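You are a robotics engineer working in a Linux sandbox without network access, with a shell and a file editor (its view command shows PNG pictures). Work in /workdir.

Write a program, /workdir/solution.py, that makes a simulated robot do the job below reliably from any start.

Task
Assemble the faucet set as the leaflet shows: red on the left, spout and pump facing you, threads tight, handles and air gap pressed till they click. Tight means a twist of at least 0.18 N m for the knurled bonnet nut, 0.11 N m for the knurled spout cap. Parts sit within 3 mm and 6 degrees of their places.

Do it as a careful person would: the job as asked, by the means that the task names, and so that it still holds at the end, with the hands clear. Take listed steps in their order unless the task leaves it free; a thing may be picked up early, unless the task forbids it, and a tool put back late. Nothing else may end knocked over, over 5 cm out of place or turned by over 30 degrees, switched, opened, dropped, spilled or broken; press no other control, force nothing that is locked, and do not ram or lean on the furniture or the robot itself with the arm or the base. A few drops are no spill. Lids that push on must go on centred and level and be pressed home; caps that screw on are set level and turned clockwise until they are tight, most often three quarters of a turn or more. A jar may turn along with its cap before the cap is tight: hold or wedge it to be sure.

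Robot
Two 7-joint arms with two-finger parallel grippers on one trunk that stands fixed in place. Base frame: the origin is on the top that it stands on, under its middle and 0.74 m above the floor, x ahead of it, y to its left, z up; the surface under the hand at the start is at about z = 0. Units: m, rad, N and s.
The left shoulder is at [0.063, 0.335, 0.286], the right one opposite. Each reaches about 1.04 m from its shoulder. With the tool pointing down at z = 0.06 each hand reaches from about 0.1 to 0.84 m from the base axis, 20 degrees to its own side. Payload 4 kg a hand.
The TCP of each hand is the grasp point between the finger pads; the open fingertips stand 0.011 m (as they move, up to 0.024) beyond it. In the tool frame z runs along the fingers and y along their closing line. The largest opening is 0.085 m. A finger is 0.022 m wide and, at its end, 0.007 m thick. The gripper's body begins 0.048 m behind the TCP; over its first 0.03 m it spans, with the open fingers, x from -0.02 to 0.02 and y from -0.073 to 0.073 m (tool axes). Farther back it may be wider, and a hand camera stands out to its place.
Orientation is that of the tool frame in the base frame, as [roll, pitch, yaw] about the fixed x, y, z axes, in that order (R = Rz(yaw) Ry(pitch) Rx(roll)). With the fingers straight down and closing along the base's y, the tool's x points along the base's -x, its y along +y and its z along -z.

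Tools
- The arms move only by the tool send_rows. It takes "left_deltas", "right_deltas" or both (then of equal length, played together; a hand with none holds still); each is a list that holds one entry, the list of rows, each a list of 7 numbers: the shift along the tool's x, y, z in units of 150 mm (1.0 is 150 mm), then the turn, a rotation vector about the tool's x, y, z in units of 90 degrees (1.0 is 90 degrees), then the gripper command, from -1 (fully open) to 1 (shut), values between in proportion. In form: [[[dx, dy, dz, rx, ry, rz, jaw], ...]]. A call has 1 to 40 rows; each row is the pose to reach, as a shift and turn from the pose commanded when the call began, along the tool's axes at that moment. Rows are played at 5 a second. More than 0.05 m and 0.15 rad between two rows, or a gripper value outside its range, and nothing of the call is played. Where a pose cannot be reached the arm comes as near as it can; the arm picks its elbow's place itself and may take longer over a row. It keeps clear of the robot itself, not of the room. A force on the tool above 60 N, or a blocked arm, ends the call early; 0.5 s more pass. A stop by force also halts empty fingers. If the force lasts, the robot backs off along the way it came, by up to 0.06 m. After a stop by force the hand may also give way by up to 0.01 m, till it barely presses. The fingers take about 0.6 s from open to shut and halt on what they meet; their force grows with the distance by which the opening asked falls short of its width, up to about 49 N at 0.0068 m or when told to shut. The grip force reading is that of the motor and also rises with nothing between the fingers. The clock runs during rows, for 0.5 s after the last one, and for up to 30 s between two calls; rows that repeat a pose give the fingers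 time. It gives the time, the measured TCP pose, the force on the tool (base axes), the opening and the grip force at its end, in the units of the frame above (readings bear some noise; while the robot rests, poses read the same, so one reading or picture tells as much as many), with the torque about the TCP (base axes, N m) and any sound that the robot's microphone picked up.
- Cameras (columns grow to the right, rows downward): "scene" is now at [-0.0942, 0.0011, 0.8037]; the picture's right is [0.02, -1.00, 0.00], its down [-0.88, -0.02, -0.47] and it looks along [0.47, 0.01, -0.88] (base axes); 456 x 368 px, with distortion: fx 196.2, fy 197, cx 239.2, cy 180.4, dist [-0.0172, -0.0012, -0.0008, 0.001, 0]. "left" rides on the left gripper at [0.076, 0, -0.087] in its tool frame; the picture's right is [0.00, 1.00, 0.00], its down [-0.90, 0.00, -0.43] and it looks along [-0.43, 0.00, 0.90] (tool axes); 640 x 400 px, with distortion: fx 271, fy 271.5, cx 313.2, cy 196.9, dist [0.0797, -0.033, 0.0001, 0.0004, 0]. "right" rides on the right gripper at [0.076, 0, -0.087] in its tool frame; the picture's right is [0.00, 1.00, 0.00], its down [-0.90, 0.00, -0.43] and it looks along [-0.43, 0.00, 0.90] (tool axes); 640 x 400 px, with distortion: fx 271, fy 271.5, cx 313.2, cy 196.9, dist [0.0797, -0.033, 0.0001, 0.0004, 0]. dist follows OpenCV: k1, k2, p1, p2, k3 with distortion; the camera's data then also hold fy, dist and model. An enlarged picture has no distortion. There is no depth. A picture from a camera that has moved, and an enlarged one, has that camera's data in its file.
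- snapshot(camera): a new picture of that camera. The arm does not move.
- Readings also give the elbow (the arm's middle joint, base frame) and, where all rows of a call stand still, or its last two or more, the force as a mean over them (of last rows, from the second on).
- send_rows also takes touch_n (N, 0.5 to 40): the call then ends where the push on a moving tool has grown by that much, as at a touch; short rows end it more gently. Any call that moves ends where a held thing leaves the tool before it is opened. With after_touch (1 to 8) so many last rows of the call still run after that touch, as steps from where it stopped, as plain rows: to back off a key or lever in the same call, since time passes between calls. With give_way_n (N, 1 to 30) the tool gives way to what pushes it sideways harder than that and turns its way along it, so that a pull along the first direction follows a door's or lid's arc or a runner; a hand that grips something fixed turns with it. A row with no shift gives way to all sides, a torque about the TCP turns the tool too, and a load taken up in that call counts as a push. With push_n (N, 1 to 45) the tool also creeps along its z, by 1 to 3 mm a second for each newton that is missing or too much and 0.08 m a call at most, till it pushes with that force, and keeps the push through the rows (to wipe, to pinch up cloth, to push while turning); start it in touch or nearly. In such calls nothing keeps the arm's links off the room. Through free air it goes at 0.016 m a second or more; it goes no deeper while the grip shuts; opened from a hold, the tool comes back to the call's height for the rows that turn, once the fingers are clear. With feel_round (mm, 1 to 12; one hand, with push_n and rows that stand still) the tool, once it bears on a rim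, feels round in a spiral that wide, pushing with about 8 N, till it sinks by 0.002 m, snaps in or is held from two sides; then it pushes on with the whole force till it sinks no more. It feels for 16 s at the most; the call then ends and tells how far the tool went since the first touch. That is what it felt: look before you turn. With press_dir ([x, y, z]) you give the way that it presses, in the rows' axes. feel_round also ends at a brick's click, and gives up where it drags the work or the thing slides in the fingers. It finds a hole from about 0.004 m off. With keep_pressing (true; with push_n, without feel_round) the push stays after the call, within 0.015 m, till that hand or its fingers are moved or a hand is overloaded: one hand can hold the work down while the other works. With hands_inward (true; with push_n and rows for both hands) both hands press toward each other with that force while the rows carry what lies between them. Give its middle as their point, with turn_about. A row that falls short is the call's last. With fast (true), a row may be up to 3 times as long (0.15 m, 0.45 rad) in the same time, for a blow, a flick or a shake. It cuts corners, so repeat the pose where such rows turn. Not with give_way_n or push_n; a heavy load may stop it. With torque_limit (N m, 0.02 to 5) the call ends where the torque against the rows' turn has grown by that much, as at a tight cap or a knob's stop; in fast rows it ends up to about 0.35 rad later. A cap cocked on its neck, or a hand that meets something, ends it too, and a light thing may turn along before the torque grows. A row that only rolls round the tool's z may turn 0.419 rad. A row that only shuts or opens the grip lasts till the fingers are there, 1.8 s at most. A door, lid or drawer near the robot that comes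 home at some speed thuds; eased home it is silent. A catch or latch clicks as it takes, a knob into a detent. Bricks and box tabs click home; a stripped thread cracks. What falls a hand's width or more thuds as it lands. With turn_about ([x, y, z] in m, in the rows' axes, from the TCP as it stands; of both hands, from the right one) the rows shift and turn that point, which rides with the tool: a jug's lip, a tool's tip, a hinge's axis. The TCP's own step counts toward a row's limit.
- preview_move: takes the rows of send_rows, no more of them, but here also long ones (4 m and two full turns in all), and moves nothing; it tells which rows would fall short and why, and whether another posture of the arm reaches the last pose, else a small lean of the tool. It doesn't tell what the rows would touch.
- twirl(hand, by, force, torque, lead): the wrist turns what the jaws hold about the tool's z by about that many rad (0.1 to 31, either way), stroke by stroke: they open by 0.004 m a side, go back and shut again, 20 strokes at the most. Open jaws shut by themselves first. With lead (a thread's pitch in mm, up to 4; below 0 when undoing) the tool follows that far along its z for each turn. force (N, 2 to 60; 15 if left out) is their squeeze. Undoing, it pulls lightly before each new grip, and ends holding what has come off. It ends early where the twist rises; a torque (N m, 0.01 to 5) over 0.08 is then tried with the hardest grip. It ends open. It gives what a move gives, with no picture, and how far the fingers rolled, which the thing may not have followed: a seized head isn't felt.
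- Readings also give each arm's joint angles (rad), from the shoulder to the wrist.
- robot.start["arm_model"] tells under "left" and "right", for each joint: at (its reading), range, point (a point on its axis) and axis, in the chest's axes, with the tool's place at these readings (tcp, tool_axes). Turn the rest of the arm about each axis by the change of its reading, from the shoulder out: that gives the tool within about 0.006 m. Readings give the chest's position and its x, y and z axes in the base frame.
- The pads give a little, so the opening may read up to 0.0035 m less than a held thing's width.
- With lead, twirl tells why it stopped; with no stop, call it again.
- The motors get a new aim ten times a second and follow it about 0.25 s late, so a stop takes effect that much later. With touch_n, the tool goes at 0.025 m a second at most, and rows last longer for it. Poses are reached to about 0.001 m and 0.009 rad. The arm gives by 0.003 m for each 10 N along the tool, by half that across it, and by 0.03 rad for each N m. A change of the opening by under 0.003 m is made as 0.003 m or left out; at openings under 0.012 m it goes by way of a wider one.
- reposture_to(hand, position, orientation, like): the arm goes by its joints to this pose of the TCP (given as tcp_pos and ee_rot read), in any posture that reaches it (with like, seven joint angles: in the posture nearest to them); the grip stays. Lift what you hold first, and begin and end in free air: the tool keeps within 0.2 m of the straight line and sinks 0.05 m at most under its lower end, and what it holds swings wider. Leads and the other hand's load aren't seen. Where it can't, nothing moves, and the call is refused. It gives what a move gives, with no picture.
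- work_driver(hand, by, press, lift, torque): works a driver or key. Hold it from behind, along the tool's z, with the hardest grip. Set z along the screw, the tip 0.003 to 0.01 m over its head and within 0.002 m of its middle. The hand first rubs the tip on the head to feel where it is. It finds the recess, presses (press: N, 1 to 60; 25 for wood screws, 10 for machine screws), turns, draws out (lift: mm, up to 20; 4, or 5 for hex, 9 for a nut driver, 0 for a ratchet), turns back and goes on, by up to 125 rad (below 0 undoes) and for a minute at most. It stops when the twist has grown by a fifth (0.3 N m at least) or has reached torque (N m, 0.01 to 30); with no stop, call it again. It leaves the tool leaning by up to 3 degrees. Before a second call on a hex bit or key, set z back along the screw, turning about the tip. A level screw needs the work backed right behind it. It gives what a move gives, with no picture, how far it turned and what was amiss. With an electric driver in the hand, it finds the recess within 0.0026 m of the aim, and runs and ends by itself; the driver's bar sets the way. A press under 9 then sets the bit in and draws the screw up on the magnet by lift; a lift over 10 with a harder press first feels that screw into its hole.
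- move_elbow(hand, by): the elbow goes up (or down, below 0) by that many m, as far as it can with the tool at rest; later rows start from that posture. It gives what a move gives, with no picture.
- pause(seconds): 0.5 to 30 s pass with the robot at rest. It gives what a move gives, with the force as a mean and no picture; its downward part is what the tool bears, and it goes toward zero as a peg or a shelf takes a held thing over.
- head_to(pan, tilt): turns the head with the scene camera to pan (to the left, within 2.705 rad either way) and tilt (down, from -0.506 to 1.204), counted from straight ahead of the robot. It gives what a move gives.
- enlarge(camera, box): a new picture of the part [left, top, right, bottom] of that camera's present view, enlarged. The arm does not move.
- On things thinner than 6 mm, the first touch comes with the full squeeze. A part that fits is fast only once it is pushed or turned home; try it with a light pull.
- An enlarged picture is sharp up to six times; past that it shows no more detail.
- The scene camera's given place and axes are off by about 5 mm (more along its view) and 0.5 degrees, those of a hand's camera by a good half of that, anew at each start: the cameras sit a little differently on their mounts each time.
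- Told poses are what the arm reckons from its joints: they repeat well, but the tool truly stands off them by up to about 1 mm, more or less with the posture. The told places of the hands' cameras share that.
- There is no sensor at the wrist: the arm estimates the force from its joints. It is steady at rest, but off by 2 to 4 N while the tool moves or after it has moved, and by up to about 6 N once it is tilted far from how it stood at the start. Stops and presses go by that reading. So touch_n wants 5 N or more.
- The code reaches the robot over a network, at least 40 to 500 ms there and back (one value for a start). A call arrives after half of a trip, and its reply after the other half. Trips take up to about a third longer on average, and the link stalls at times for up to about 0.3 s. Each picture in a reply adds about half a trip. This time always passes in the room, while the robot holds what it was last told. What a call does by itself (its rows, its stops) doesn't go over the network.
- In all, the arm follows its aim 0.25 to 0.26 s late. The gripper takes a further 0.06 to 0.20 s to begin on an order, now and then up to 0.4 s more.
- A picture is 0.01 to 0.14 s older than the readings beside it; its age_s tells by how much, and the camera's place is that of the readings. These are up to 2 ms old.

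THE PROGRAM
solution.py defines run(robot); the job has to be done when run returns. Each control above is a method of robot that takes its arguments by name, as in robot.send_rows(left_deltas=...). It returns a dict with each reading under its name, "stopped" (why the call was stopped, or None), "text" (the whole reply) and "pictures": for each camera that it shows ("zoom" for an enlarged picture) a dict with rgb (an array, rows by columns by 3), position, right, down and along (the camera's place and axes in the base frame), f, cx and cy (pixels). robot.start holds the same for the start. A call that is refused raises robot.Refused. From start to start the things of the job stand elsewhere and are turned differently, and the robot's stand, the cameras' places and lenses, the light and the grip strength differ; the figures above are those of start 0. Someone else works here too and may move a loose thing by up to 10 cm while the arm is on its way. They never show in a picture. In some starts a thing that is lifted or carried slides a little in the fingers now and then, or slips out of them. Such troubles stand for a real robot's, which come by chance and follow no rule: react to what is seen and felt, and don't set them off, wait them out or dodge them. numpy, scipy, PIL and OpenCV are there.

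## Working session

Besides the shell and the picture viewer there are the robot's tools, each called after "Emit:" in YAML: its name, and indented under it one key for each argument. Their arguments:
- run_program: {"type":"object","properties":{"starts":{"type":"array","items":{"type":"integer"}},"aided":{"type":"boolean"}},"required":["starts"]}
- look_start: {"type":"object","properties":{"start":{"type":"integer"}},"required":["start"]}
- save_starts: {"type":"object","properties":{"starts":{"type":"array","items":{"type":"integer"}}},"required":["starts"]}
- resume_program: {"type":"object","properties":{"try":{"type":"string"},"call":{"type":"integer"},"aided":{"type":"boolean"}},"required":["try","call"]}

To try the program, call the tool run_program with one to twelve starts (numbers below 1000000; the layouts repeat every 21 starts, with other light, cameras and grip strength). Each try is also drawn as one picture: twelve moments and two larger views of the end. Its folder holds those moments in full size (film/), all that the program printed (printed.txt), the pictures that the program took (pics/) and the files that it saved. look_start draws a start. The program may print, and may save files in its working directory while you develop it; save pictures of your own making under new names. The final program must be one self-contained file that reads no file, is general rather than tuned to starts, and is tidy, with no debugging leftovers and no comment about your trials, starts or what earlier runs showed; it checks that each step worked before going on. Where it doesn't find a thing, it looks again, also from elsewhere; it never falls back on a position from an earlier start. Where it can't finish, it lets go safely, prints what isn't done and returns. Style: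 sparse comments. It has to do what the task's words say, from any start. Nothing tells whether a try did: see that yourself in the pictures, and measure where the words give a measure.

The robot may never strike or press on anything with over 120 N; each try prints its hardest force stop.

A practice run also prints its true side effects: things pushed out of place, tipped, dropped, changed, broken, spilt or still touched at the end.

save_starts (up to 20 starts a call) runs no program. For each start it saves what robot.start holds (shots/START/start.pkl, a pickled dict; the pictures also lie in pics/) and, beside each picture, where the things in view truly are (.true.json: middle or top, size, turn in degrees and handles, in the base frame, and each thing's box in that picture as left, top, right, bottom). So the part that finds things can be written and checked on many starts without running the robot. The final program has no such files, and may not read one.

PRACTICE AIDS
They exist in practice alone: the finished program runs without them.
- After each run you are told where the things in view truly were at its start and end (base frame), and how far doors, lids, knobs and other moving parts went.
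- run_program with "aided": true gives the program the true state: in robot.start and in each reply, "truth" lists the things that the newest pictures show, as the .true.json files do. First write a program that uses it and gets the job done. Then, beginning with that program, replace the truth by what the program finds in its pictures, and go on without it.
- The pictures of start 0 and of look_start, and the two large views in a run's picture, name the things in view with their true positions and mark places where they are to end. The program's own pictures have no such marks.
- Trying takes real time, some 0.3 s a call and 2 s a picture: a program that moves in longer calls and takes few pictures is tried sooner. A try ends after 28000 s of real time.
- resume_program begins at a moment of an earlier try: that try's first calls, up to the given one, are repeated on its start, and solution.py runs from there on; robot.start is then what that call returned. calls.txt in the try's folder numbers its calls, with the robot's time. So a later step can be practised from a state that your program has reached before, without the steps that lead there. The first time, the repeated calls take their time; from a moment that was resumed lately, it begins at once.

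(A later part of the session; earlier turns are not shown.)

```bash
cd /workdir && cat src/50_bench.py
```

```text
# ---------------------------------------------------------------- the bench and plans on it

CELL, CORNER, CELLS = 0.002, np.array([-0.2, -1.0]), (600, 1000)
ROOF = 0.064                # the deck's underside
LEVELS = (0, 0.084, 0.104)  # the tops of bench, deck and deck plate
TAKE_RISE, PUT_RISE = 0.14, 0.06
TAKE_GAPS = (0.007, 0.0035)


def cells(points):
    at = np.clip(((points[..., :2] - CORNER) / CELL).astype(int), 0, np.array(CELLS) - 1)
    return at[..., 0], at[..., 1]


def disc(radius):
    return cv2.getStructuringElement(cv2.MORPH_ELLIPSE, (2 * round(radius / CELL) + 1,) * 2)


class Relief:
    """The height of everything on the bench, also widened by several margins."""
    MARGINS = (0, 0.002, 0.004, 0.008, 0.014, 0.024)
    PRICES = (np.inf, 16, 6, 2.5, 0.8, 0.25, 0)

    def __init__(self, ground, points):
        self.ground, self.points = ground, points
        self.layers = self.widened(points)
        self.top = self.layers[0]

    def widened(self, points):
        top = self.ground.copy()
        np.maximum.at(top, cells(points), points[:, 2].astype(np.float32))
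        return [cv2.dilate(top, disc(margin)) for margin in self.MARGINS]

    def floors(self):
        """The layers of what is lower than the deck."""
        return self.widened(self.points[self.points[:, 2] < ROOF - 0.0005])

    def sunk(self, points, margin):
        return (self.layers[self.MARGINS.index(margin)][cells(points)] - points[..., 2]).max(initial=-1)

    def touching(self, points):
        return (self.layers[1][cells(points)] > points[..., 2]).sum()

    def price(self, points, tucked=False):
        """The price of the least margin round the points; tucked ones may be under the deck."""
        at, z = cells(points), points[..., 2] - 0.001
        for i, margin in enumerate(self.MARGINS):
            clear = self.layers[i][at] < z
            if tucked:
                clear |= (self.floors[i][at] < z) & (z < ROOF - 0.003 - margin)
            if not clear.all():
                return self.PRICES[i]
        return 0


@dataclasses.dataclass
class Stance:
    """A tool pose to work at, with the poses and posture to come from."""
    cost: float = np.inf
    tool: np.ndarray = None
    entry: np.ndarray = None
    hover: np.ndarray = None
    posture: np.ndarray = None
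    opening: float = OPEN


@dataclasses.dataclass
class Move:
    """A way to take a part and slide it free; with a width of 0, to push it with shut fingers."""
    cost: float = np.inf
    arm: Arm = None
    width: float = 0.0
    take: Stance = None
    slide: np.ndarray = None
    seats: bool = False


def cheapest(options):
    return min(options, key=lambda option: option.cost, default=Stance())


class Bench:
    def __init__(self, arms):
        self.arms, self.parts, self.pose = arms, catalogue(), None
        self.valve, self.deck, self.jig = valve_shape(), deck_shape(), jig_shape()
        self.misses = []    # arms with tool poses at which something went wrong
        axes = [c + CELL * (np.arange(n) + 0.5) for c, n in zip(CORNER, CELLS)]
        self.grid = np.stack(np.meshgrid(*axes, 0, indexing='ij'), -1)[:, :, 0].astype(np.float32)
        self.bare, self.cluttered = np.zeros((2, *CELLS), bool)
        feet = [np.zeros(3)] + [arm.links.shoulder for arm in arms]
        away = np.min([np.linalg.norm(self.grid[..., :2] - foot[:2], axis=2) for foot in feet], axis=0)
        self.body, self.shaded = Relief((away < 0.048) * np.float32(0.36), -EZ[None]), away < 0.1

    def place(self, part):
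        return self.pose @ shift(0, *np.array(part.place) * MM) @ turn(EZ, part.facing)

    def seated(self, part, rise=0.0):
        """The part's pose, put straight over its place but turned as it is."""
        return pose(self.place(part)[:3, 3] + EZ * rise) @ turn(EZ, yaw_of(part.pose))

    def things(self, *without):
        fixed = [(shape, self.pose) for shape in (self.valve, self.deck, self.jig) if self.pose is not None]
        return fixed + [(p.shape, p.pose) for p in self.parts if p not in without and p.pose is not None]

    def covers(self, points, margin=0.0):
        """Whether the points are over the bench."""
        return (np.abs(apply(inv(self.pose), points)[..., :2]) < np.array([0.44, 0.64]) - margin).all(-1)

    def under(self, points):
        """Which of the points are under the deck, or nearly."""
        return (np.abs(apply(inv(self.pose), points)) < (0.066, 0.226, ROOF)).all(-1)

    def levels(self, point):
        """The heights on which a part at this point may lie."""
        x, y = np.abs(apply(inv(self.pose), point)[:2])
        return LEVELS[:1 + (x < 0.063 and y < 0.223) + (x < 0.031 and y < 0.133)]

    def level(self, part):
        return min(self.levels(part.middle), key=lambda level: abs(level - part.points()[:, 2].min()))

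    def locate(self, part, T):
        if not part.order:
            x = inv(T)[:3, :3] @ (EX if abs(T[2, 2]) > 0.95 else np.cross(EZ, T[:3, 2]))
            T = T @ turn(EZ, np.arctan2(x[1], x[0]))
        part.pose, footprint = T, np.zeros(CELLS, np.uint8)
        footprint[cells(part.points())] = 1
        self.cluttered &= cv2.dilate(footprint, disc(0.012)) == 0

    def amid_clutter(self, points):
        """Whether the points lie on an unknown thing that is much bigger than they are."""
        labels, at = ndimage.label(self.cluttered)[0], cells(points)
        counts = np.bincount(labels[at], minlength=2)
        label = counts[1:].argmax() + 1
        return counts[label] > 0.5 * len(points) and (labels == label).sum() > 4 * len(set(zip(*at)))

    def note(self, view):
        """Marks where the view shows bare bench, and where something that is no known thing."""
        at, _, inside = view.pixels(self.grid)
        known = np.minimum(view.robot, view.depths(self.things()))
        k = 2 * int(0.004 * view.f / view.eye[2, 3]) + 1
        inside &= (cv2.erode(known, np.ones((k, k), np.uint8))[at] > 8) & self.covers(self.grid)
        wood = view.colours[WOOD][at] > 0.4
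        steep = np.linalg.norm(self.grid[..., :2] - view.eye[:2, 3], axis=2) < 0.5 * view.eye[2, 3]
        self.cluttered[inside] = (~wood & (steep | ~self.bare))[inside]
        self.bare[inside] = ~self.cluttered[inside]

    def clutter(self):
        """Heights for unknown things: those that hide the far edge are tall, and a wide one is the leaning leaflet."""
        if self.pose is None:
            return np.zeros(CELLS, np.float32)
        mask = cv2.morphologyEx((self.cluttered & ~self.shaded).astype(np.uint8), cv2.MORPH_OPEN, disc(0.006))
        mask = ndimage.binary_fill_holes(mask).astype(np.uint8)
        _, labels, stats, _ = cv2.connectedComponentsWithStats(mask)
        wide = (stats[labels, cv2.CC_STAT_WIDTH] * CELL > 0.25) & (mask > 0)
        run = np.zeros(CELLS, np.float32)
        for i in np.flatnonzero(wide.any(1)):
            run[i] = wide[i] * (CELL + ndimage.maximum_filter1d(run[i - 1], 2 * (i % 2) + 1))
        tall = np.isin(labels, labels[(mask > 0) & ~self.covers(self.grid + EX * 0.02)])
        return np.select([wide, tall], [np.minimum(0.02 + 2.3 * run, 0.29), 0.29], mask * 0.08).astype(np.float32)

    def relief(self, without=None, columns=True):
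        points = [apply(T, shape.skin[:, :3]) for shape, T in self.things(without)]
        return Relief(np.maximum(self.body.top * columns, self.clutter()), np.vstack(points + [-EZ]))

    def room(self, relief, height):
        """How good each cell is to work at: far from all that is higher than height, and in easy reach."""
        taken = (relief.top > height) | ~self.covers(self.grid, 0.03)
        room = np.minimum(cv2.distanceTransform((~taken).astype(np.uint8), cv2.DIST_L2, 5) * CELL, 0.13)
        reach = np.array([np.linalg.norm(self.grid[..., :2] - arm.links.shoulder[:2], axis=2) for arm in self.arms])
        room -= 0.2 * np.maximum(0.22 - self.grid[..., 0], 0)
        return room - 0.3 * np.maximum(np.abs(reach - 0.47) - 0.14, 0).min(0) - 0.02 * reach.max(0)

    def entry(self, T, opening):
        """The pose from which the last of the way to T runs along the fingers, and whether it leads under the deck."""
        fingers = finger_shape(opening).hull(0.01)
        if T[2, 3] > ROOF + 0.02 or not self.under(apply(T, fingers)).any():
            return T @ shift(z=-0.035), False
        ways = [T @ shift(z=-depth) for depth in (0.035, 0.055, 0.075, 0.1)]
        return next((way for way in ways if not self.under(apply(way, fingers)).any()), ways[-1]), True

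    def missed(self, arm, T):
        return sum(other is arm and near(T, miss, 0.03, 0.45) for other, miss in self.misses)

    def stance(self, arm, relief, T, width, rise, gaps=(0.0035,)):
        """What it costs the arm to come down from rise above T and work there."""
        if T[2, 2] > 0.05:
            return Stance()
        options, (entry, tucked) = [], self.entry(T, min(width + 2 * gaps[0], OPEN) if width else 0)
        for room in gaps:
            hand = hand_points(opening := min(width + 2 * room, OPEN) if width else 0)
            price = relief.price(apply(T, hand), tucked)
            if price < np.inf:
                price = max(price, relief.price(apply((T + entry) / 2, hand), tucked), relief.price(apply(entry, hand)))
            options.append((price + 300 * (gaps[0] - room), opening))
        price, opening = min(options)
        q, strain = arm.links.inverse(T) if price < np.inf else (None, 0)
        if q is None:
            return Stance()
        forearm = np.linspace(*arm.links.forward(q)[1][1:], 8)[:, None] + circle(1, 1) * 0.035 - EZ * 0.05
        if relief.sunk(forearm, 0.024) > 0:
            return Stance()
        price += 0.6 * (np.pi - lean_of(T)) ** 2 + 20 * max(np.linalg.norm(T[:3, 3] - arm.links.shoulder) - 0.68, 0)
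        price += 4 * self.missed(arm, T)
        inward = unit((arm.links.shoulder - T[:3, 3]) * [1, 1, 0])
        for nearer in (0, 0.04):
            hover = at_height(pose(inward * nearer) @ entry, T[2, 3] + rise)
            above, more = arm.links.inverse(hover, q, 1.0)
            if above is not None and np.abs(above - q).max() < 1.0:
                return Stance(price + (strain + more) / 2 + 50 * nearer, T, entry, hover, above, opening)
        return Stance()

    def slides(self, part, relief):
        """The shifts, shortest first, after which the part can be lifted clear of the deck."""
        points, under = part.points(0.005), self.under
        if not under(points).any() or points[:, 2].min() > 0.015:
            return [np.zeros(3)]
        found = []
        for way in circle(1, 0.39):
            steps = np.outer(np.arange(0.01, 0.16, 0.005), way)
            paths = points + steps[:, None] + EZ * 0.004
            blocked = under(paths).any(1)
            if not blocked[-1]:
                count = np.argmin(blocked) + 2
                path = paths[:count][~under(paths[:count])]
                inward = np.diff(under(paths[:count]).sum(1)).max(initial=0) > 3
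                if not inward and relief.sunk(path, 0.002) < 0:
                    found.append(steps[:count][-1])
        return sorted(found, key=np.linalg.norm)

    def take(self, arm, relief, part, T, grip, slides=(np.zeros(3),)):
        best = cheapest(self.stance(arm, relief, T @ S @ grip.tool, grip.width, TAKE_RISE, TAKE_GAPS) for S in part.twins)
        for slide in slides if best.cost < np.inf else ():
            if relief.price(apply(pose(slide) @ best.tool, hand_points(grip.width))) < np.inf:
                return Move(grip.cost + best.cost, arm, grip.width, best, slide)
        return Move()

    def seatings(self, part, relief):
        """The poses in which the part may go on, each with the price of turning it afterwards."""
        place = self.place(part)
        found = [(0, place @ S) for S in part.twins]
        jutting = part.shape.hull()[np.linalg.norm(part.shape.hull()[:, :2], axis=1) > 0.03]
        for way in (1, -1) if part.order == 1 else ():
            yaws = itertools.takewhile(lambda yaw: relief.sunk(apply(place @ turn(EZ, yaw), jutting), 0.008) < 0,
                                       way * np.arange(15, 166, 15) * DEG)
            found += [(2 + abs(yaw), place @ turn(EZ, yaw)) for yaw in list(yaws)[1::2]]
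        return found + [(price + 1, shift(z=part.sinks * MM) @ T) for price, T in found if part.sinks]

    def layings(self, part, relief, held=None):
        """Poses in which the part may be let go on the bench, each with the price of going on from it."""
        found, merit = [], self.room(relief, 0)
        seaters = self.puts(part, relief, [grip for grip in part.grips if grip.seats], self.seatings(part, relief),
                            part.entry * MM + PUT_RISE)
        ways = [part.resting(rest) for rest in part.rests] + ([] if held is None else [downward() @ held])
        for _ in range(4):
            spot = self.grid[np.unravel_index(merit.argmax(), CELLS)].astype(float)
            merit[np.linalg.norm(self.grid - spot, axis=2) < 0.15] = -1
            for (i, T), yaw in itertools.product(enumerate(ways), np.arange(0, 2 * np.pi, np.pi / 4)):
                goal = part.shape.standing(pose(spot) @ turn(EZ, yaw) @ T)
                price = relief.price(apply(goal, part.shape.hull(0.008)) + EZ * 0.003)
                if price < 1:
                    onward = self.best_move(part, goal, relief, seaters).cost if i < len(part.rests) else np.inf
                    price += min(onward, 20 + 3 * lean_of(T) + 10 * (i == len(part.rests)))
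                    twins = part.twins[::1 if part.order else 2] if 0.3 < lean_of(T) < 2.8 else [pose()]
                    found += [(price + 800 * rise, shift(z=rise) @ goal @ S) for S in twins
                              for rise in ([0] if held is None else [0, 0.004, 0.012, 0.03])]
        return found

    def put(self, arm, relief, tool, width, goals, rise):
        best = Stance()
        for price, goal in sorted(goals, key=lambda option: option[0]):
            if price < best.cost:
                stance = self.stance(arm, relief, goal @ tool, width, rise)
                best = cheapest([best, dataclasses.replace(stance, cost=stance.cost + price)])
        return best

    def puts(self, part, relief, grips, goals, rise):
        """The arms and grips that get the part to one of the goals, the cheapest first."""
        found = [(self.put(arm, relief, grip.tool, grip.width, goals, rise).cost, arm, grip)
                 for arm, grip in itertools.product(self.arms, grips)]
        return sorted((option for option in found if option[0] < np.inf), key=lambda option: option[0] + option[2].cost)

    def best_move(self, part, T, relief, puts, slides=(np.zeros(3),)):
        best = Move()
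        for price, arm, grip in puts:
            if price + grip.cost < best.cost:
                move = self.take(arm, relief, part, T, grip, slides)
                best = cheapest([best, dataclasses.replace(move, cost=move.cost + price)])
        return best

    def pushers(self, part, way, aside):
        """Poses of the shut hand behind the part, or in one of its holes, for a push that way."""
        points, middle = part.points(0.004), part.middle * [1, 1, 0] + aside * np.cross(EZ, way)
        across = (points - middle) @ np.cross(EZ, way)
        ahead = ((points - middle) @ way)[np.abs(across) < 0.006]
        if not len(ahead) or aside and np.ptp(across) < 0.06:
            return
        behind = ahead.min()
        leans = [pose()] + [turn(axis, lean * DEG) for axis in circle(1, 1) for lean in (15, 30, 45)]
        for side, lean in itertools.product(range(4), leans):
            T = lean @ downward(np.arctan2(way[1], way[0]) + side * np.pi / 2) @ shift(z=-tip_reach(0))
            T = shift(z=-apply(T, hand_points(0))[:, 2].min()) @ T
            for back, up in itertools.product((0.017, 0.026), (0.003, 0.007)):
                yield pose(middle + way * (behind - back) + EZ * up) @ T, back - 0.011
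            for hook in part.hooks if lean_of(lean) == 0 and lean_of(part.pose) < 0.1 else ():
                yield pose(apply(part.pose, hook) * [1, 1, 0] + EZ * 0.014) @ T, 0

    def nudges(self, part, relief, aside):
        """Pushes with shut fingers, so far aside of its middle, priced by the room that they leave the part."""
        everything, room, points = self.relief(), self.room(relief, 0.03), part.points(0.004) + EZ * 0.002

        def gain(step):
            return room[cells(points + step)].mean() - room[cells(points)].mean()

        for way in circle(1, 0.39):
            steps = list(itertools.takewhile(lambda step: relief.touching(points + step) <= relief.touching(points),
                                             np.outer(np.arange(0.015, 0.24, 0.01), way)))
            tried = sum(np.linalg.norm(part.middle - at) < 0.015 and way @ other > 0.7 for at, other in part.pushes)
            push, drag = (max(some, key=gain, default=0 * way) for some in (steps[:7], steps))
            for (T, run_up), arm in itertools.product(self.pushers(part, way, aside) if gain(drag) > 0.004 else (), self.arms):
                take = self.stance(arm, everything if run_up else relief, T, 0, TAKE_RISE)
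                for step in np.outer((1, 0.75, 0.5), push if run_up else drag) if take.cost < np.inf else ():
                    stroke = step + way * run_up
                    price = relief.price(apply(T, hand_points(0)) + np.linspace(0 * way, stroke, 10)[:, None])
                    if price < np.inf and gain(step) > 0.003 and arm.links.inverse(pose(stroke) @ T)[0] is not None:
                        yield Move(take.cost + price + 6 * tried - 150 * gain(step), arm, 0, take, stroke)

    def plan(self, part, seat=True):
        """The best way to take the part to its place or, failing that, to a better one on the bench."""
        relief = self.relief(part)
        slides = self.slides(part, relief)
        grips = [grip for grip in part.grips
                 if any(self.take(arm, relief, part, part.pose, grip, slides).cost < np.inf for arm in self.arms)]
        puts = self.puts(part, relief, [grip for grip in grips if grip.seats and seat], self.seatings(part, relief),
                         part.entry * MM + PUT_RISE)
        best = dataclasses.replace(self.best_move(part, part.pose, relief, puts, slides), seats=True)
        if grips and best.cost > 12:
            puts = self.puts(part, relief, grips, self.layings(part, relief), PUT_RISE)
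            move = self.best_move(part, part.pose, relief, puts, slides)
            best = move if move.cost + 6 < best.cost else best
        if best.cost < np.inf and best.take.cost < 15:
            return best
        pushes = (cheapest(self.nudges(part, relief, aside * MM)) for aside in (0, 12, -12, 24, -24))
        return next((move for move in pushes if move.cost < np.inf), best)

    def neighbour(self, part):
        """The loose part that lies nearest to this one, if it is near enough to be in the way."""
        tree = cKDTree(part.points(0.006))
        gaps = {p: tree.query(p.points(0.006))[0].min() for p in self.parts
                if p is not part and p.pose is not None and not p.fitted}
        return min((p for p in gaps if gaps[p] < 0.07), key=gaps.get, default=None)

    def follow(self, move, part, before):
        """The move, adapted to where the part is now seen; None if it no longer suits."""
        tool = move.take.tool
        T = min((part.pose @ S @ inv(before) @ tool for S in part.twins), key=lambda T: gap(T, tool)[1])
        take = self.stance(move.arm, self.relief(part), T, move.width, TAKE_RISE, TAKE_GAPS)
        if near(T, tool, 0.02, 0.3) and take.cost < move.take.cost + (20 if near(T, tool, 0.003, 0.1) else 4):
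            return dataclasses.replace(move, take=take)
        return None
```

```bash
cd /workdir && cat src/60_worker.py
```

```text
# ---------------------------------------------------------------- moving and looking

def swivel(view, part, frame):
    """By how much the part is turned about its own axis from where it is thought to be."""
    trials = [(part.pose @ turn(EZ, yaw * DEG), spreads(2, 2, 1.5, 0.7, 0.7, 7)) for yaw in (0, 18, -18, 38, -38)]
    seen = match(view, part.shape, trials, frame)
    if part.order == 1 and seen.merit < 0.88:
        # The deck's speckle can pass for a thin nozzle.
        others = [match(view, part.shape, [(seen.pose @ turn(EZ, yaw * DEG), spreads(0.7, 0.7, 0.7, 0.3, 0.3, 4))], frame)
                  for yaw in range(-176, 180, 8)]
        seen = max(others, key=lambda other: other.weight)
    return yaw_of(inv(part.pose) @ seen.pose)


class Worker:
    """Moves the hands over the bench and keeps its picture of the bench up to date."""

    def __init__(self, robot):
        self.cell = Cell(robot)
        self.arms = self.cell.arms
        self.bench = Bench(self.arms)
        self.active = None
        self.posts = []     # the survey's stations: arm, tool pose, posture, and views with the points that they show

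    def lifted(self, arm, arcs):
        """The arcs, lifted over whatever stands in their way; first those that keep low and off the robot's columns."""
        relief, options = self.bench.relief(arm.load, columns=False), []
        hand = np.vstack([hand_points(arm.width), hand_points(arm.opening)])
        load = apply(arm.held, arm.load.shape.hull()) if arm.load else np.zeros((0, 3))
        for arc in arcs:
            lifts = [max(relief.sunk(apply(T, np.vstack([hand, load])), 0.024) + 0.02, 0) for T in arc]
            route = [shift(z=lift) @ T for lift, T in zip(ndimage.maximum_filter1d(lifts, 3), arc)]
            brushes = sum(self.bench.body.sunk(apply(T, hand), 0.024) > 0 for T in route)
            strikes = sum(self.bench.body.sunk(apply(T, load), 0.008) > 0 for T in route)
            options.append((max(*lifts, 0.15) + 0.03 * brushes + strikes, route))
        return [route for _, route in sorted(options, key=lambda option: option[0])]

    def routes(self, arm, T, q):
        """Ways to T along arcs of the joints."""
        half = (arm.joints + q) / 2
        middle = arm.links.forward(half)[0]
        vias = [arm.links.inverse(pose((0.42, y, 0.33), R), half, 1.0)[0] for y in (middle[1, 3] / 2, 0.25 * arm.side)
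                for R in (middle[:3, :3], downward(yaw_of(middle))[:3, :3])]
        arcs = [[arm.links.forward(a + (b - a) * t)[0] for a, b in zip(postures, postures[1:])
                 for t in np.linspace(0, 1, int(np.abs(b - a).max() / 0.08) + 2)]
                for postures in [(arm.joints, q)] + [(arm.joints, via, q) for via in vias if via is not None]]
        return [route + [T] for route in self.lifted(arm, [[arm.aim, *arc[1:-1], T] for arc in arcs])]

    def escapes(self, arm):
        """Short ways out of a corner, towards open space."""
        way = (0.42, 0.2 * arm.side, 0.42) - arm.aim[:3, 3]
        out = unit((arm.aim[:3, 3] - arm.links.shoulder) * [1, 1, 0])
        steps = [way * (0.45, 0.45, 0.8), 0.1 * out + 0.03 * EZ, 0.1 * EX + 0.03 * EZ, 0.1 * unit(way * [1, 1, 0]), 0.08 * EZ]
        return self.lifted(arm, [[pose(step * t) @ arm.aim for t in np.linspace(0, 1, 6)] for step in steps])

    def travel(self, arm, T, q, opening=OPEN):
        def move(*poses, step=0.045):
            arrived = arm.line(*poses, step=step)
            if self.cell.reading['stopped']:
                raise Trouble('the arm met something on its way')
            return arrived

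        if self.active not in (None, arm):
            self.park(self.active)
        self.active = arm
        move(*self.lifted(arm, [[arm.aim]])[0], step=0.03)
        if not arm.load:
            arm.opening = opening
        for _ in range(4):
            route = next(filter(arm.reaches, self.routes(arm, T, q)), None)
            if route and move(*route):
                break
            move(*next(filter(arm.reaches, self.escapes(arm)), [arm.aim]))
        else:
            if not (arm.jump(at_height(T, max(T[2, 3], 0.4)), q) and move(T)):
                self.bench.misses.append((arm, T))
                raise Trouble('the arm did not get there')
        if np.abs(arm.joints - q).max() > 0.8:
            arm.jump(T, q)

    def park(self, arm):
        T = shift(0.2, 0.62 * arm.side, 0.42) @ downward(0.6 * arm.side)
        self.active = arm
        self.travel(arm, T, arm.links.inverse(T, arm.joints)[0])
        self.active = None

    def look(self, arm, points, *ignored):
        """A view of the points, knowing what hides them: the robot, its load and other things."""
        picture = self.cell.photograph(arm.name, arm.pose @ arm.camera, points)
        view = View(picture, arm.pose @ arm.camera, self.cell.wood[arm.name])
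        if arm.load:
            arm.load.pose = arm.pose @ arm.held
        view.robot = view.depths([(finger_shape(arm.width), arm.pose), (limb_shape(600), pose()),
                                  *self.arms[0].limbs, *self.arms[1].limbs])
        things, k = view.depths(self.bench.things(*ignored)), 2 * int(0.003 * view.f / view.project(points)[1].mean()) + 1
        view.front = np.min([view.robot, things, cv2.erode(things, np.ones((k, k), np.uint8)) + 0.01], axis=0)
        return view

    def overlook(self, point, height, arms=None, yaws=range(-180, 180, 30), slant=pose()):
        """Brings a camera to a new place over the point, looking down past the fingers; gives its arm."""
        relief, options = self.bench.relief(), []
        for arm, yaw, lean, more in itertools.product(arms or self.arms, yaws, (0, 10, 20, 30), (0, 0.08)):
            inward = unit((arm.links.shoulder - point) * [1, 1, 0])
            T = (pose(point) @ slant @ turn(np.cross(EZ, inward), lean * DEG) @ shift(z=height + more)
                 @ downward(yaw * DEG, -13 * DEG) @ pose(-arm.camera[:3, 3]))
            q, strain = arm.links.inverse(T, arm.joints)
            hand, other = apply(T, hand_points(OPEN)), arm.links.shoulder[:2] * [1, -1]
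            if q is not None and relief.sunk(hand, 0.024) < -0.02 and np.linalg.norm(hand[:, :2] - other, axis=1).min() > 0.09:
                cost = strain + lean / 10 + 60 * more + 0.1 * np.abs(q - arm.joints).sum() + (arm is not self.active)
                options.append((cost + 9 * (near(T, arm.pose, 0.06, 1.0) + self.bench.missed(arm, T)), arm, T, q))
        if not options:
            raise Trouble('no camera gets there')
        _, arm, T, q = min(options, key=lambda option: option[0])
        self.travel(arm, T, q)
        return arm

    def find_deck(self):
        """Finds the deck roughly, with the head's camera."""
        bench, whole = self.bench, Shape(2)
        whole.skin = np.vstack([bench.deck.skin, bench.valve.skin[::4]])
        for pan in (0.0, 0.45, -0.45):
            self.cell.call('head_to', pan=pan, tilt=1.05)
            eye = eye_of(self.cell.call('snapshot', camera='scene')['pictures']['scene'])
            middle = eye[:3, 3] - eye[:3, 2] * eye[2, 3] / eye[2, 2]
            picture = self.cell.photograph('scene', eye, box_around(middle, (0.21, 0.42, 0)))
            view = View(picture, eye_of(picture), self.cell.wood['scene'])
            for _, T in Plan(view, middle, (0.25, 0.4)).search(whole, pose(), np.arange(-45, 46, 3) * DEG, 2):
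                T = fit(view, [(bench.valve, T), (bench.deck, T)], spreads(6, 6, 2, 0.1, 0.1, 2), T) @ T
                colour, share = colouring(view, bench.valve, T)
                if agreement(view, [(bench.valve, T)]) * colour > 0.3 and share > 0.9:
                    bench.pose = shift(*T[:2, 3]) @ turn(EZ, yaw_of(T))
                    return
        raise Trouble('the deck is not to be seen')

    def find_mount(self, arm):
        """Finds how the camera sits on the hand, from the edges of the open pads."""
        for x in (-0.15, -0.12, 0.1):
            self.overlook(apply(self.bench.pose, (x, 0.3 * arm.side, 0)), 0.42, [arm])
            view = self.look(arm, apply(arm.pose, box_around((0, 0, 0), (0.012, OPEN / 2 + 0.015, 0.02))))
            view.front, tool, pads = view.depths([]), arm.pose, pad_shape(arm.width)
            frame, spread = pose(tool[:3, 3], view.eye[:3, :3]), spreads(2, 2, 3, 0.25, 0.25, 0.25)
            starts = [pose(depth * MM * view.eye[:3, 2]) @ tool for depth in (0, -4, 4)]
            seen = [fit(view, [(pads, T)], spread, frame, rounds=(1, 0.4, 0.15, 0, 0)) @ T for T in starts]
            scores = [agreement(view, [(pads, T)], 0) for T in seen]
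            if max(scores) > 0.6:
                arm.camera = inv(seen[np.argmax(scores)]) @ view.eye
                return
        raise Trouble('the hand camera does not show its fingers')

    def sight_deck(self, arm):
        """The deck's x, y and yaw, as the arm's camera sees them from opposite sides."""
        bench = self.bench
        for yaw in (0, 180):
            self.overlook(apply(bench.pose, (0, 0, 0.1)), 0.3, [arm], range(yaw - 45, yaw + 46, 15))
            view = self.look(arm, apply(bench.pose, box_around((0, 0, 0.11), (0.05, 0.21, 0.03))))
            view.front = view.robot
            T = bench.pose
            for far, angle in ((5, 2.5), (2, 1), (0.7, 0.3)):
                T = fit(view, [(bench.valve, T), (bench.deck, T)], spreads(far, far, 0.3, 0.05, 0.05, angle), T) @ T
            if agreement(view, [(bench.valve, T), (bench.deck, T)]) > 0.5:
                yield *T[:2, 3], yaw_of(T)

    def guesses(self, view, parts, fallen=False):
        """Poses of the parts in the view, each with its merit."""
        bench, plan, found = self.bench, Plan(view, *view.footprint()), []
        levels = LEVELS if fallen and view.pixels(apply(bench.pose, bench.deck.hull(0.02)))[2].any() else LEVELS[:1]
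        lies = [(part, level, shift(z=level) @ part.resting(rest)) for part in parts
                for rest in part.rests[:None if fallen else part.usual] for level in levels]
        stands = [(part, None, shift(*-part.holder[:2, 3]) @ part.holder) for part in parts if part.holder is not None]
        for part, level, T in lies + stands:
            for score, guess in plan.search(part.shape, T, part.yaws(T), 3):
                points = apply(guess, part.shape.hull())
                if not (near(guess, bench.pose @ part.holder, 0.03, np.inf) if level is None
                        else level in bench.levels(points.mean(0))):
                    continue
                seen = match(view, part.shape, [(guess, spreads(3, 3, 0.5, 0.3, 0.3, 4))], rounds=(1, 0))
                if seen.plausible(0.42) and seen.share > 0.15:
                    refuted = any(np.linalg.norm(seen.pose[:3, 3] - place) < 0.025 for place in part.refuted)
                    doubt = 0.2 * (refuted or bench.amid_clutter(points)) + 0.1 * bool(level)
                    found.append((seen.likeness * (score * seen.colour * seen.share) ** 0.3 - doubt, part, seen.pose, view))
        return found

    def identify(self, guesses, least=0.36):
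        """Gives each part the best pose that no other explains better."""
        for merit, part, T, view in sorted(guesses, key=lambda guess: -guess[0]):
            if part.pose is None and merit > least:
                points, others = apply(T, part.shape.hull(0.006)), [p for p in self.bench.parts if p.pose is not None]
                covered = view.depths([(p.shape, p.pose) for p in others if not p.fitted])[view.pixels(points)[0]] < 8
                if covered.mean() < 0.6 and all((cKDTree(p.points(0.006)).query(points)[0] < 0.008).mean() < 0.25
                                                for p in others):
                    self.bench.locate(part, T)

    def survey(self):
        bench, decks, self.posts = self.bench, [], []
        self.find_deck()
        for arm in self.arms:
            self.find_mount(arm)
            decks += self.sight_deck(arm)
            if decks:
                x, y, yaw = np.mean(decks, axis=0)
                bench.pose = shift(x, y) @ turn(EZ, yaw)
            for y in (0.15 * arm.side, 0.43 * arm.side):
                self.overlook(apply(bench.pose, (0.02, y, 0)), 0.47, [arm], [90 * arm.side + d for d in (0, -10, 10)])
                boxes = [apply(bench.pose, box_around((x, y, 0), (0.25, 0.17, 0))) for x in (-0.1, 0.16)]
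                self.posts.append((arm, arm.aim, arm.joints, [(self.look(arm, box), box) for box in boxes]))
        if not decks:
            raise Trouble('the valve body is not where it seemed to be')
        views = [view for *_, sights in self.posts for view, _ in sights]
        self.identify([guess for view in views for guess in self.guesses(view, bench.parts)])
        for view in views:
            bench.note(view)
            parts = view.depths([(p.shape, p.pose) for p in bench.parts if p.pose is not None])
            view.tones[cv2.erode(parts, np.ones((7, 7), np.uint8)) < 8] = 9
            view.colours = None

    def revisits(self, parts, around):
        """Guesses from the survey's stations, the nearest first; fallen parts count only where something has changed."""
        for arm, T, q, sights in sorted(self.posts, key=lambda post: abs(post[3][0][1][:, 1].mean() - around[1])):
            self.travel(arm, T, q)
            found = []
            for earlier, box in sights:
                view = self.look(arm, box)
                found += self.guesses(view, parts)
                view.keep_new(earlier)
                found += self.guesses(view, parts, True)
            yield found

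    def scans(self, parts, around):
        """Guesses from all over the bench and in under the deck, the likeliest places first."""
        bench = self.bench
        looks = [((x, y, 0), 0.44, 0, 0.18) for x in (-0.22, 0.04, 0.28) for y in (-0.45, -0.15, 0.15, 0.45)]
        looks += [((0.04 * side, y, 0), 0.34, 42 * side, 0.12) for side in (-1, 1) for y in (-0.11, 0.11)]
        looks = [(apply(bench.pose, point), *rest) for point, *rest in looks]
        looks.sort(key=lambda look: bench.bare[cells(box_around(look[0], (0.08, 0.1, 0)))].mean() + abs(look[2])
                   if around is None else np.linalg.norm(look[0] - around))
        for point, height, slant, half in looks:
            with contextlib.suppress(Trouble):
                arm = self.overlook(point, height, slant=turn(bench.pose[:3, 1], slant * DEG))
                view = self.look(arm, box_around(point, (half, half, 0)))
                yield self.guesses(view, parts, True)
                bench.note(view)

    def seek(self, part):
        """Looks for the part, however it lies; a doubtful find counts only after a whole round."""
        part.lose()
        parts = [p for p in self.bench.parts if p.pose is None and (p is part or p.last is None)]
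        for search in [self.revisits] * (part.last is not None) + [self.scans]:
            found = []
            for guesses in search(parts, part.last):
                found += guesses
                self.identify(found, 0.62)
                if part.pose is not None:
                    return
            self.identify(found)
            if part.pose is not None:
                return
        raise Trouble(f'the {part.name} is nowhere to be seen')

    def tumbles(self, view, part):
        """Fits of the part in each way that it can lie, where the view shows its middle."""
        eye, middle, level = view.eye[:3, 3], part.middle, self.bench.level(part)
        if part.order == 1:
            rolled = part.settled(part.pose @ turn(EZ, np.pi), level)
            yield match(view, part.shape, [(rolled, spreads(4, 4, 0.3, 0.3, 0.3, 10))])
        for rest in part.rests:
            T = shift(z=level) @ part.resting(rest)
            over = eye + (middle - eye) * (eye - apply(T, part.shape.hull().mean(0)))[2] / (eye - middle)[2]
            yaws = part.yaws(T)
            for yaw in yaws[::len(yaws) // 14 + 1]:
                yield match(view, part.shape, [(shift(*over[:2]) @ turn(EZ, yaw) @ T, spreads(4, 4, 0.3, 0.3, 0.3, 10))])

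    def confirm(self, arm, part):
        """Looks closely at the part where it was last seen; tells whether it is there."""
        bench, close = self.bench, spreads(3, 3, 0.3, 0.3, 0.3, 3)
        view = self.look(arm, box_around(part.points(0.01), 0.02 if part.handled else 0.008), part)
        flat = part.settled(part.pose, bench.level(part))
        trials = [(flat, close)] * int(near(flat, part.pose, 0.008, 10 * DEG))
        trials += [(part.pose, close), (part.pose, spreads(4, 4, 2, 5, 5, 5))]
        seen = match(view, part.shape, trials + [(part.pose, spreads(8, 8, 5, 12, 12, 12))] * part.handled)
        if part.order == 2 and seen.edge < 0.75:
            # A long plate also fits fairly well when it is off along its length.
            slid = [part.settled(seen.pose, bench.level(part)) @ shift(x * MM) for x in (0, 15, -15, 30, -30, 45, -45)]
            seen = match(view, part.shape, [(seen.pose, close)] + [(T, spreads(5, 5, 0.3, 0.3, 0.3, 3)) for T in slid])
        if part.handled:
            other = match(view, part.shape, [(max(self.tumbles(view, part), key=lambda seen: seen.weight).pose, close)])
            seen = other if other.weight > seen.weight + 0.2 and other.plausible() else seen
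        for twin in [p for p in bench.parts if p.plain and part.plain and p is not part and not p.fitted]:
            other = match(view, twin.shape, [(at_height(seen.pose, 0), spreads(5, 5, 0.5, 0.3, 0.3, 3))])
            if other.plausible(max(seen.edge + 0.1, 0.6)):
                bench.locate(twin, other.pose)
                return False
        if there := seen.plausible(0.5) and seen.weight > (4.2 if part.plain else 2.5) * np.sqrt(seen.share):
            bench.locate(part, seen.pose)
            flat = part.settled(part.pose, level := bench.level(part))
            if part.points()[:, 2].min() < level - 0.001 and near(flat, part.pose, 0.004, 4 * DEG):
                bench.locate(part, flat)
        return there

    def spot(self, arm, part):
        """Looks at the part and its surroundings, and for it if it has gone; tells whether it is in view."""
        if not self.confirm(arm, part):
            part.lose(refute=True)
            self.seek(part)
            return False
        self.bench.note(self.look(arm, box_around(part.points(0.02), (0.11, 0.11, 0)), part))
        return True

    def sight_leaning(self, part):
        """The part's pose if it stands in its socket and the two lean in their hole, else None."""
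        place, socket = self.bench.place(part), part.socket
        mouth, both = at_height(place, LEVELS[1])[:3, 3], part.shape.joined(socket.shape, (socket.place[1] - part.place[1]) * MM)
        view = self.look(self.overlook(mouth, 0.27), box_around(mouth + EZ * 0.035, (0.07, 0.07, 0.035)), part, socket)
        leans = [pose()] + [about(mouth, turn(axis, 28 * DEG)) @ shift(z=0.015) for axis in circle(1, 0.7)]
        starts = [lean @ place @ turn(EZ, yaw * DEG) for lean in leans for yaw in range(0, 360, 30)]
        seen = max((match(view, both, [(T, spreads(5, 5, 5, 8, 8, 10))]) for T in starts), key=lambda seen: seen.weight)
        seen = match(view, part.shape, [(seen.pose, spreads(2, 2, 2, 3, 3, 3))]) if seen.weight > 4 else seen
        return seen.pose if seen.plausible(0.55) and seen.weight > 4 else None

    def sight_load(self, arm):
        """Measures how the part sits in the fingers."""
        def look(T):
            points = apply(inv(tool) @ T, part.shape.hull(0.008))
            return self.look(arm, apply(tool, box_around(points[np.abs(points[:, 0]) < 0.08], 0.008)), part)

        def fills_grip(T):
            x, y, z = apply(inv(tool) @ T, part.shape.hull(0.0015)).T
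            gripped = y[(np.abs(x) < 0.011) & (z < tip_reach(arm.width) - 0.002)]
            return len(gripped) and abs(np.ptp(gripped) - arm.width) < 0.004

        part, tool, fresh = arm.load, arm.pose, arm.shown is None
        frame, spread = tool @ shift(z=0.008), spreads(1.5, 0.5, 2, 0.5, 3, 0.5)
        before = arm.held if fresh else arm.shown
        start = tool @ before
        trials = [(start, spreads(1.5, 0.7, 1.5, 0.4, 1, 0.7) if fresh else spread / 30), (start, spread)]
        trials += [(frame @ turn(EY, tilt * DEG) @ inv(frame) @ start, 2.5 * spread) for tilt in (0, 15, -15, 35, -35)]
        slid = [shift(z=-down * MM) @ start for down in (10, 18, 26)]
        slid += [tool @ shift(way * far * MM) @ before for far in range(14, 100, 14) for way in (1, -1)]
        trials += [(T, 2.5 * spread) for T in slid if fills_grip(T)]
        seen = match(look(tool @ arm.held), part.shape, trials, frame, 0.08)
        if seen.share < 0.15:
            return
        changed = fresh or seen.trial > 0
        if seen.trial > 1:
            seen = match(look(seen.pose), part.shape, [(seen.pose, spread)], frame)
            changed = seen.weight > 3
        if seen.edge < 0.4 or seen.colour < 0.1:
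            raise Trouble('it cannot be made out in the fingers')
        if changed:
            # The camera judges distance poorly, so a change along its line of sight counts for less.
            arm.shown, grasp = inv(tool) @ seen.pose, EZ * 0.008
            ray, moved = unit(grasp - arm.camera[:3, 3]), (apply(arm.shown @ inv(before), grasp) - grasp) / MM
            doubt = np.diag([1.5, 0.3, 0.5] if fresh else [2, 1, 2]) + np.outer(*[np.cross(ray, np.cross(moved, ray))] * 2)
            noise = 0.04 * np.eye(3) + (3 if fresh else 1) * np.outer(ray, ray)
            unheeded = noise @ np.linalg.solve(doubt + noise, moved)
            unheeded = unit(unheeded) * min(np.linalg.norm(unheeded), 3) * MM
            arm.held = pose((arm.held - before)[:3, 3] - unheeded) @ arm.shown
        part.pose = tool @ arm.held

    def sight_place(self, arm, part, error=pose(), doubt=1.5):
        """By how much the part's place, as the camera sees it from here, is off its reckoned pose."""
        bench = self.bench
        centre = bench.place(part)[:3, 3] + EZ * part.entry * MM / 2
        view = self.look(arm, box_around(centre, (0.035, 0.035, 0.015 + part.entry * MM / 2)))
        firm = [p for p in bench.parts if p.fitted and p is not part and p.order not in (1, 2)]
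        view.front = np.minimum(view.robot, view.depths([(p.shape, p.pose) for p in bench.parts
                                                         if p not in firm and p.pose is not None]))
        things = [(bench.valve, bench.pose), (bench.deck, bench.pose)] + [(p.shape, p.pose) for p in firm]
        found = fit(view, [(shape, error @ T) for shape, T in things],
                    spreads(doubt, doubt, 0.2, 0.02, 0.02, 0.1), pose(centre)) @ error
        return found if agreement(view, [(shape, found @ T) for shape, T in things]) > 0.4 else error
```

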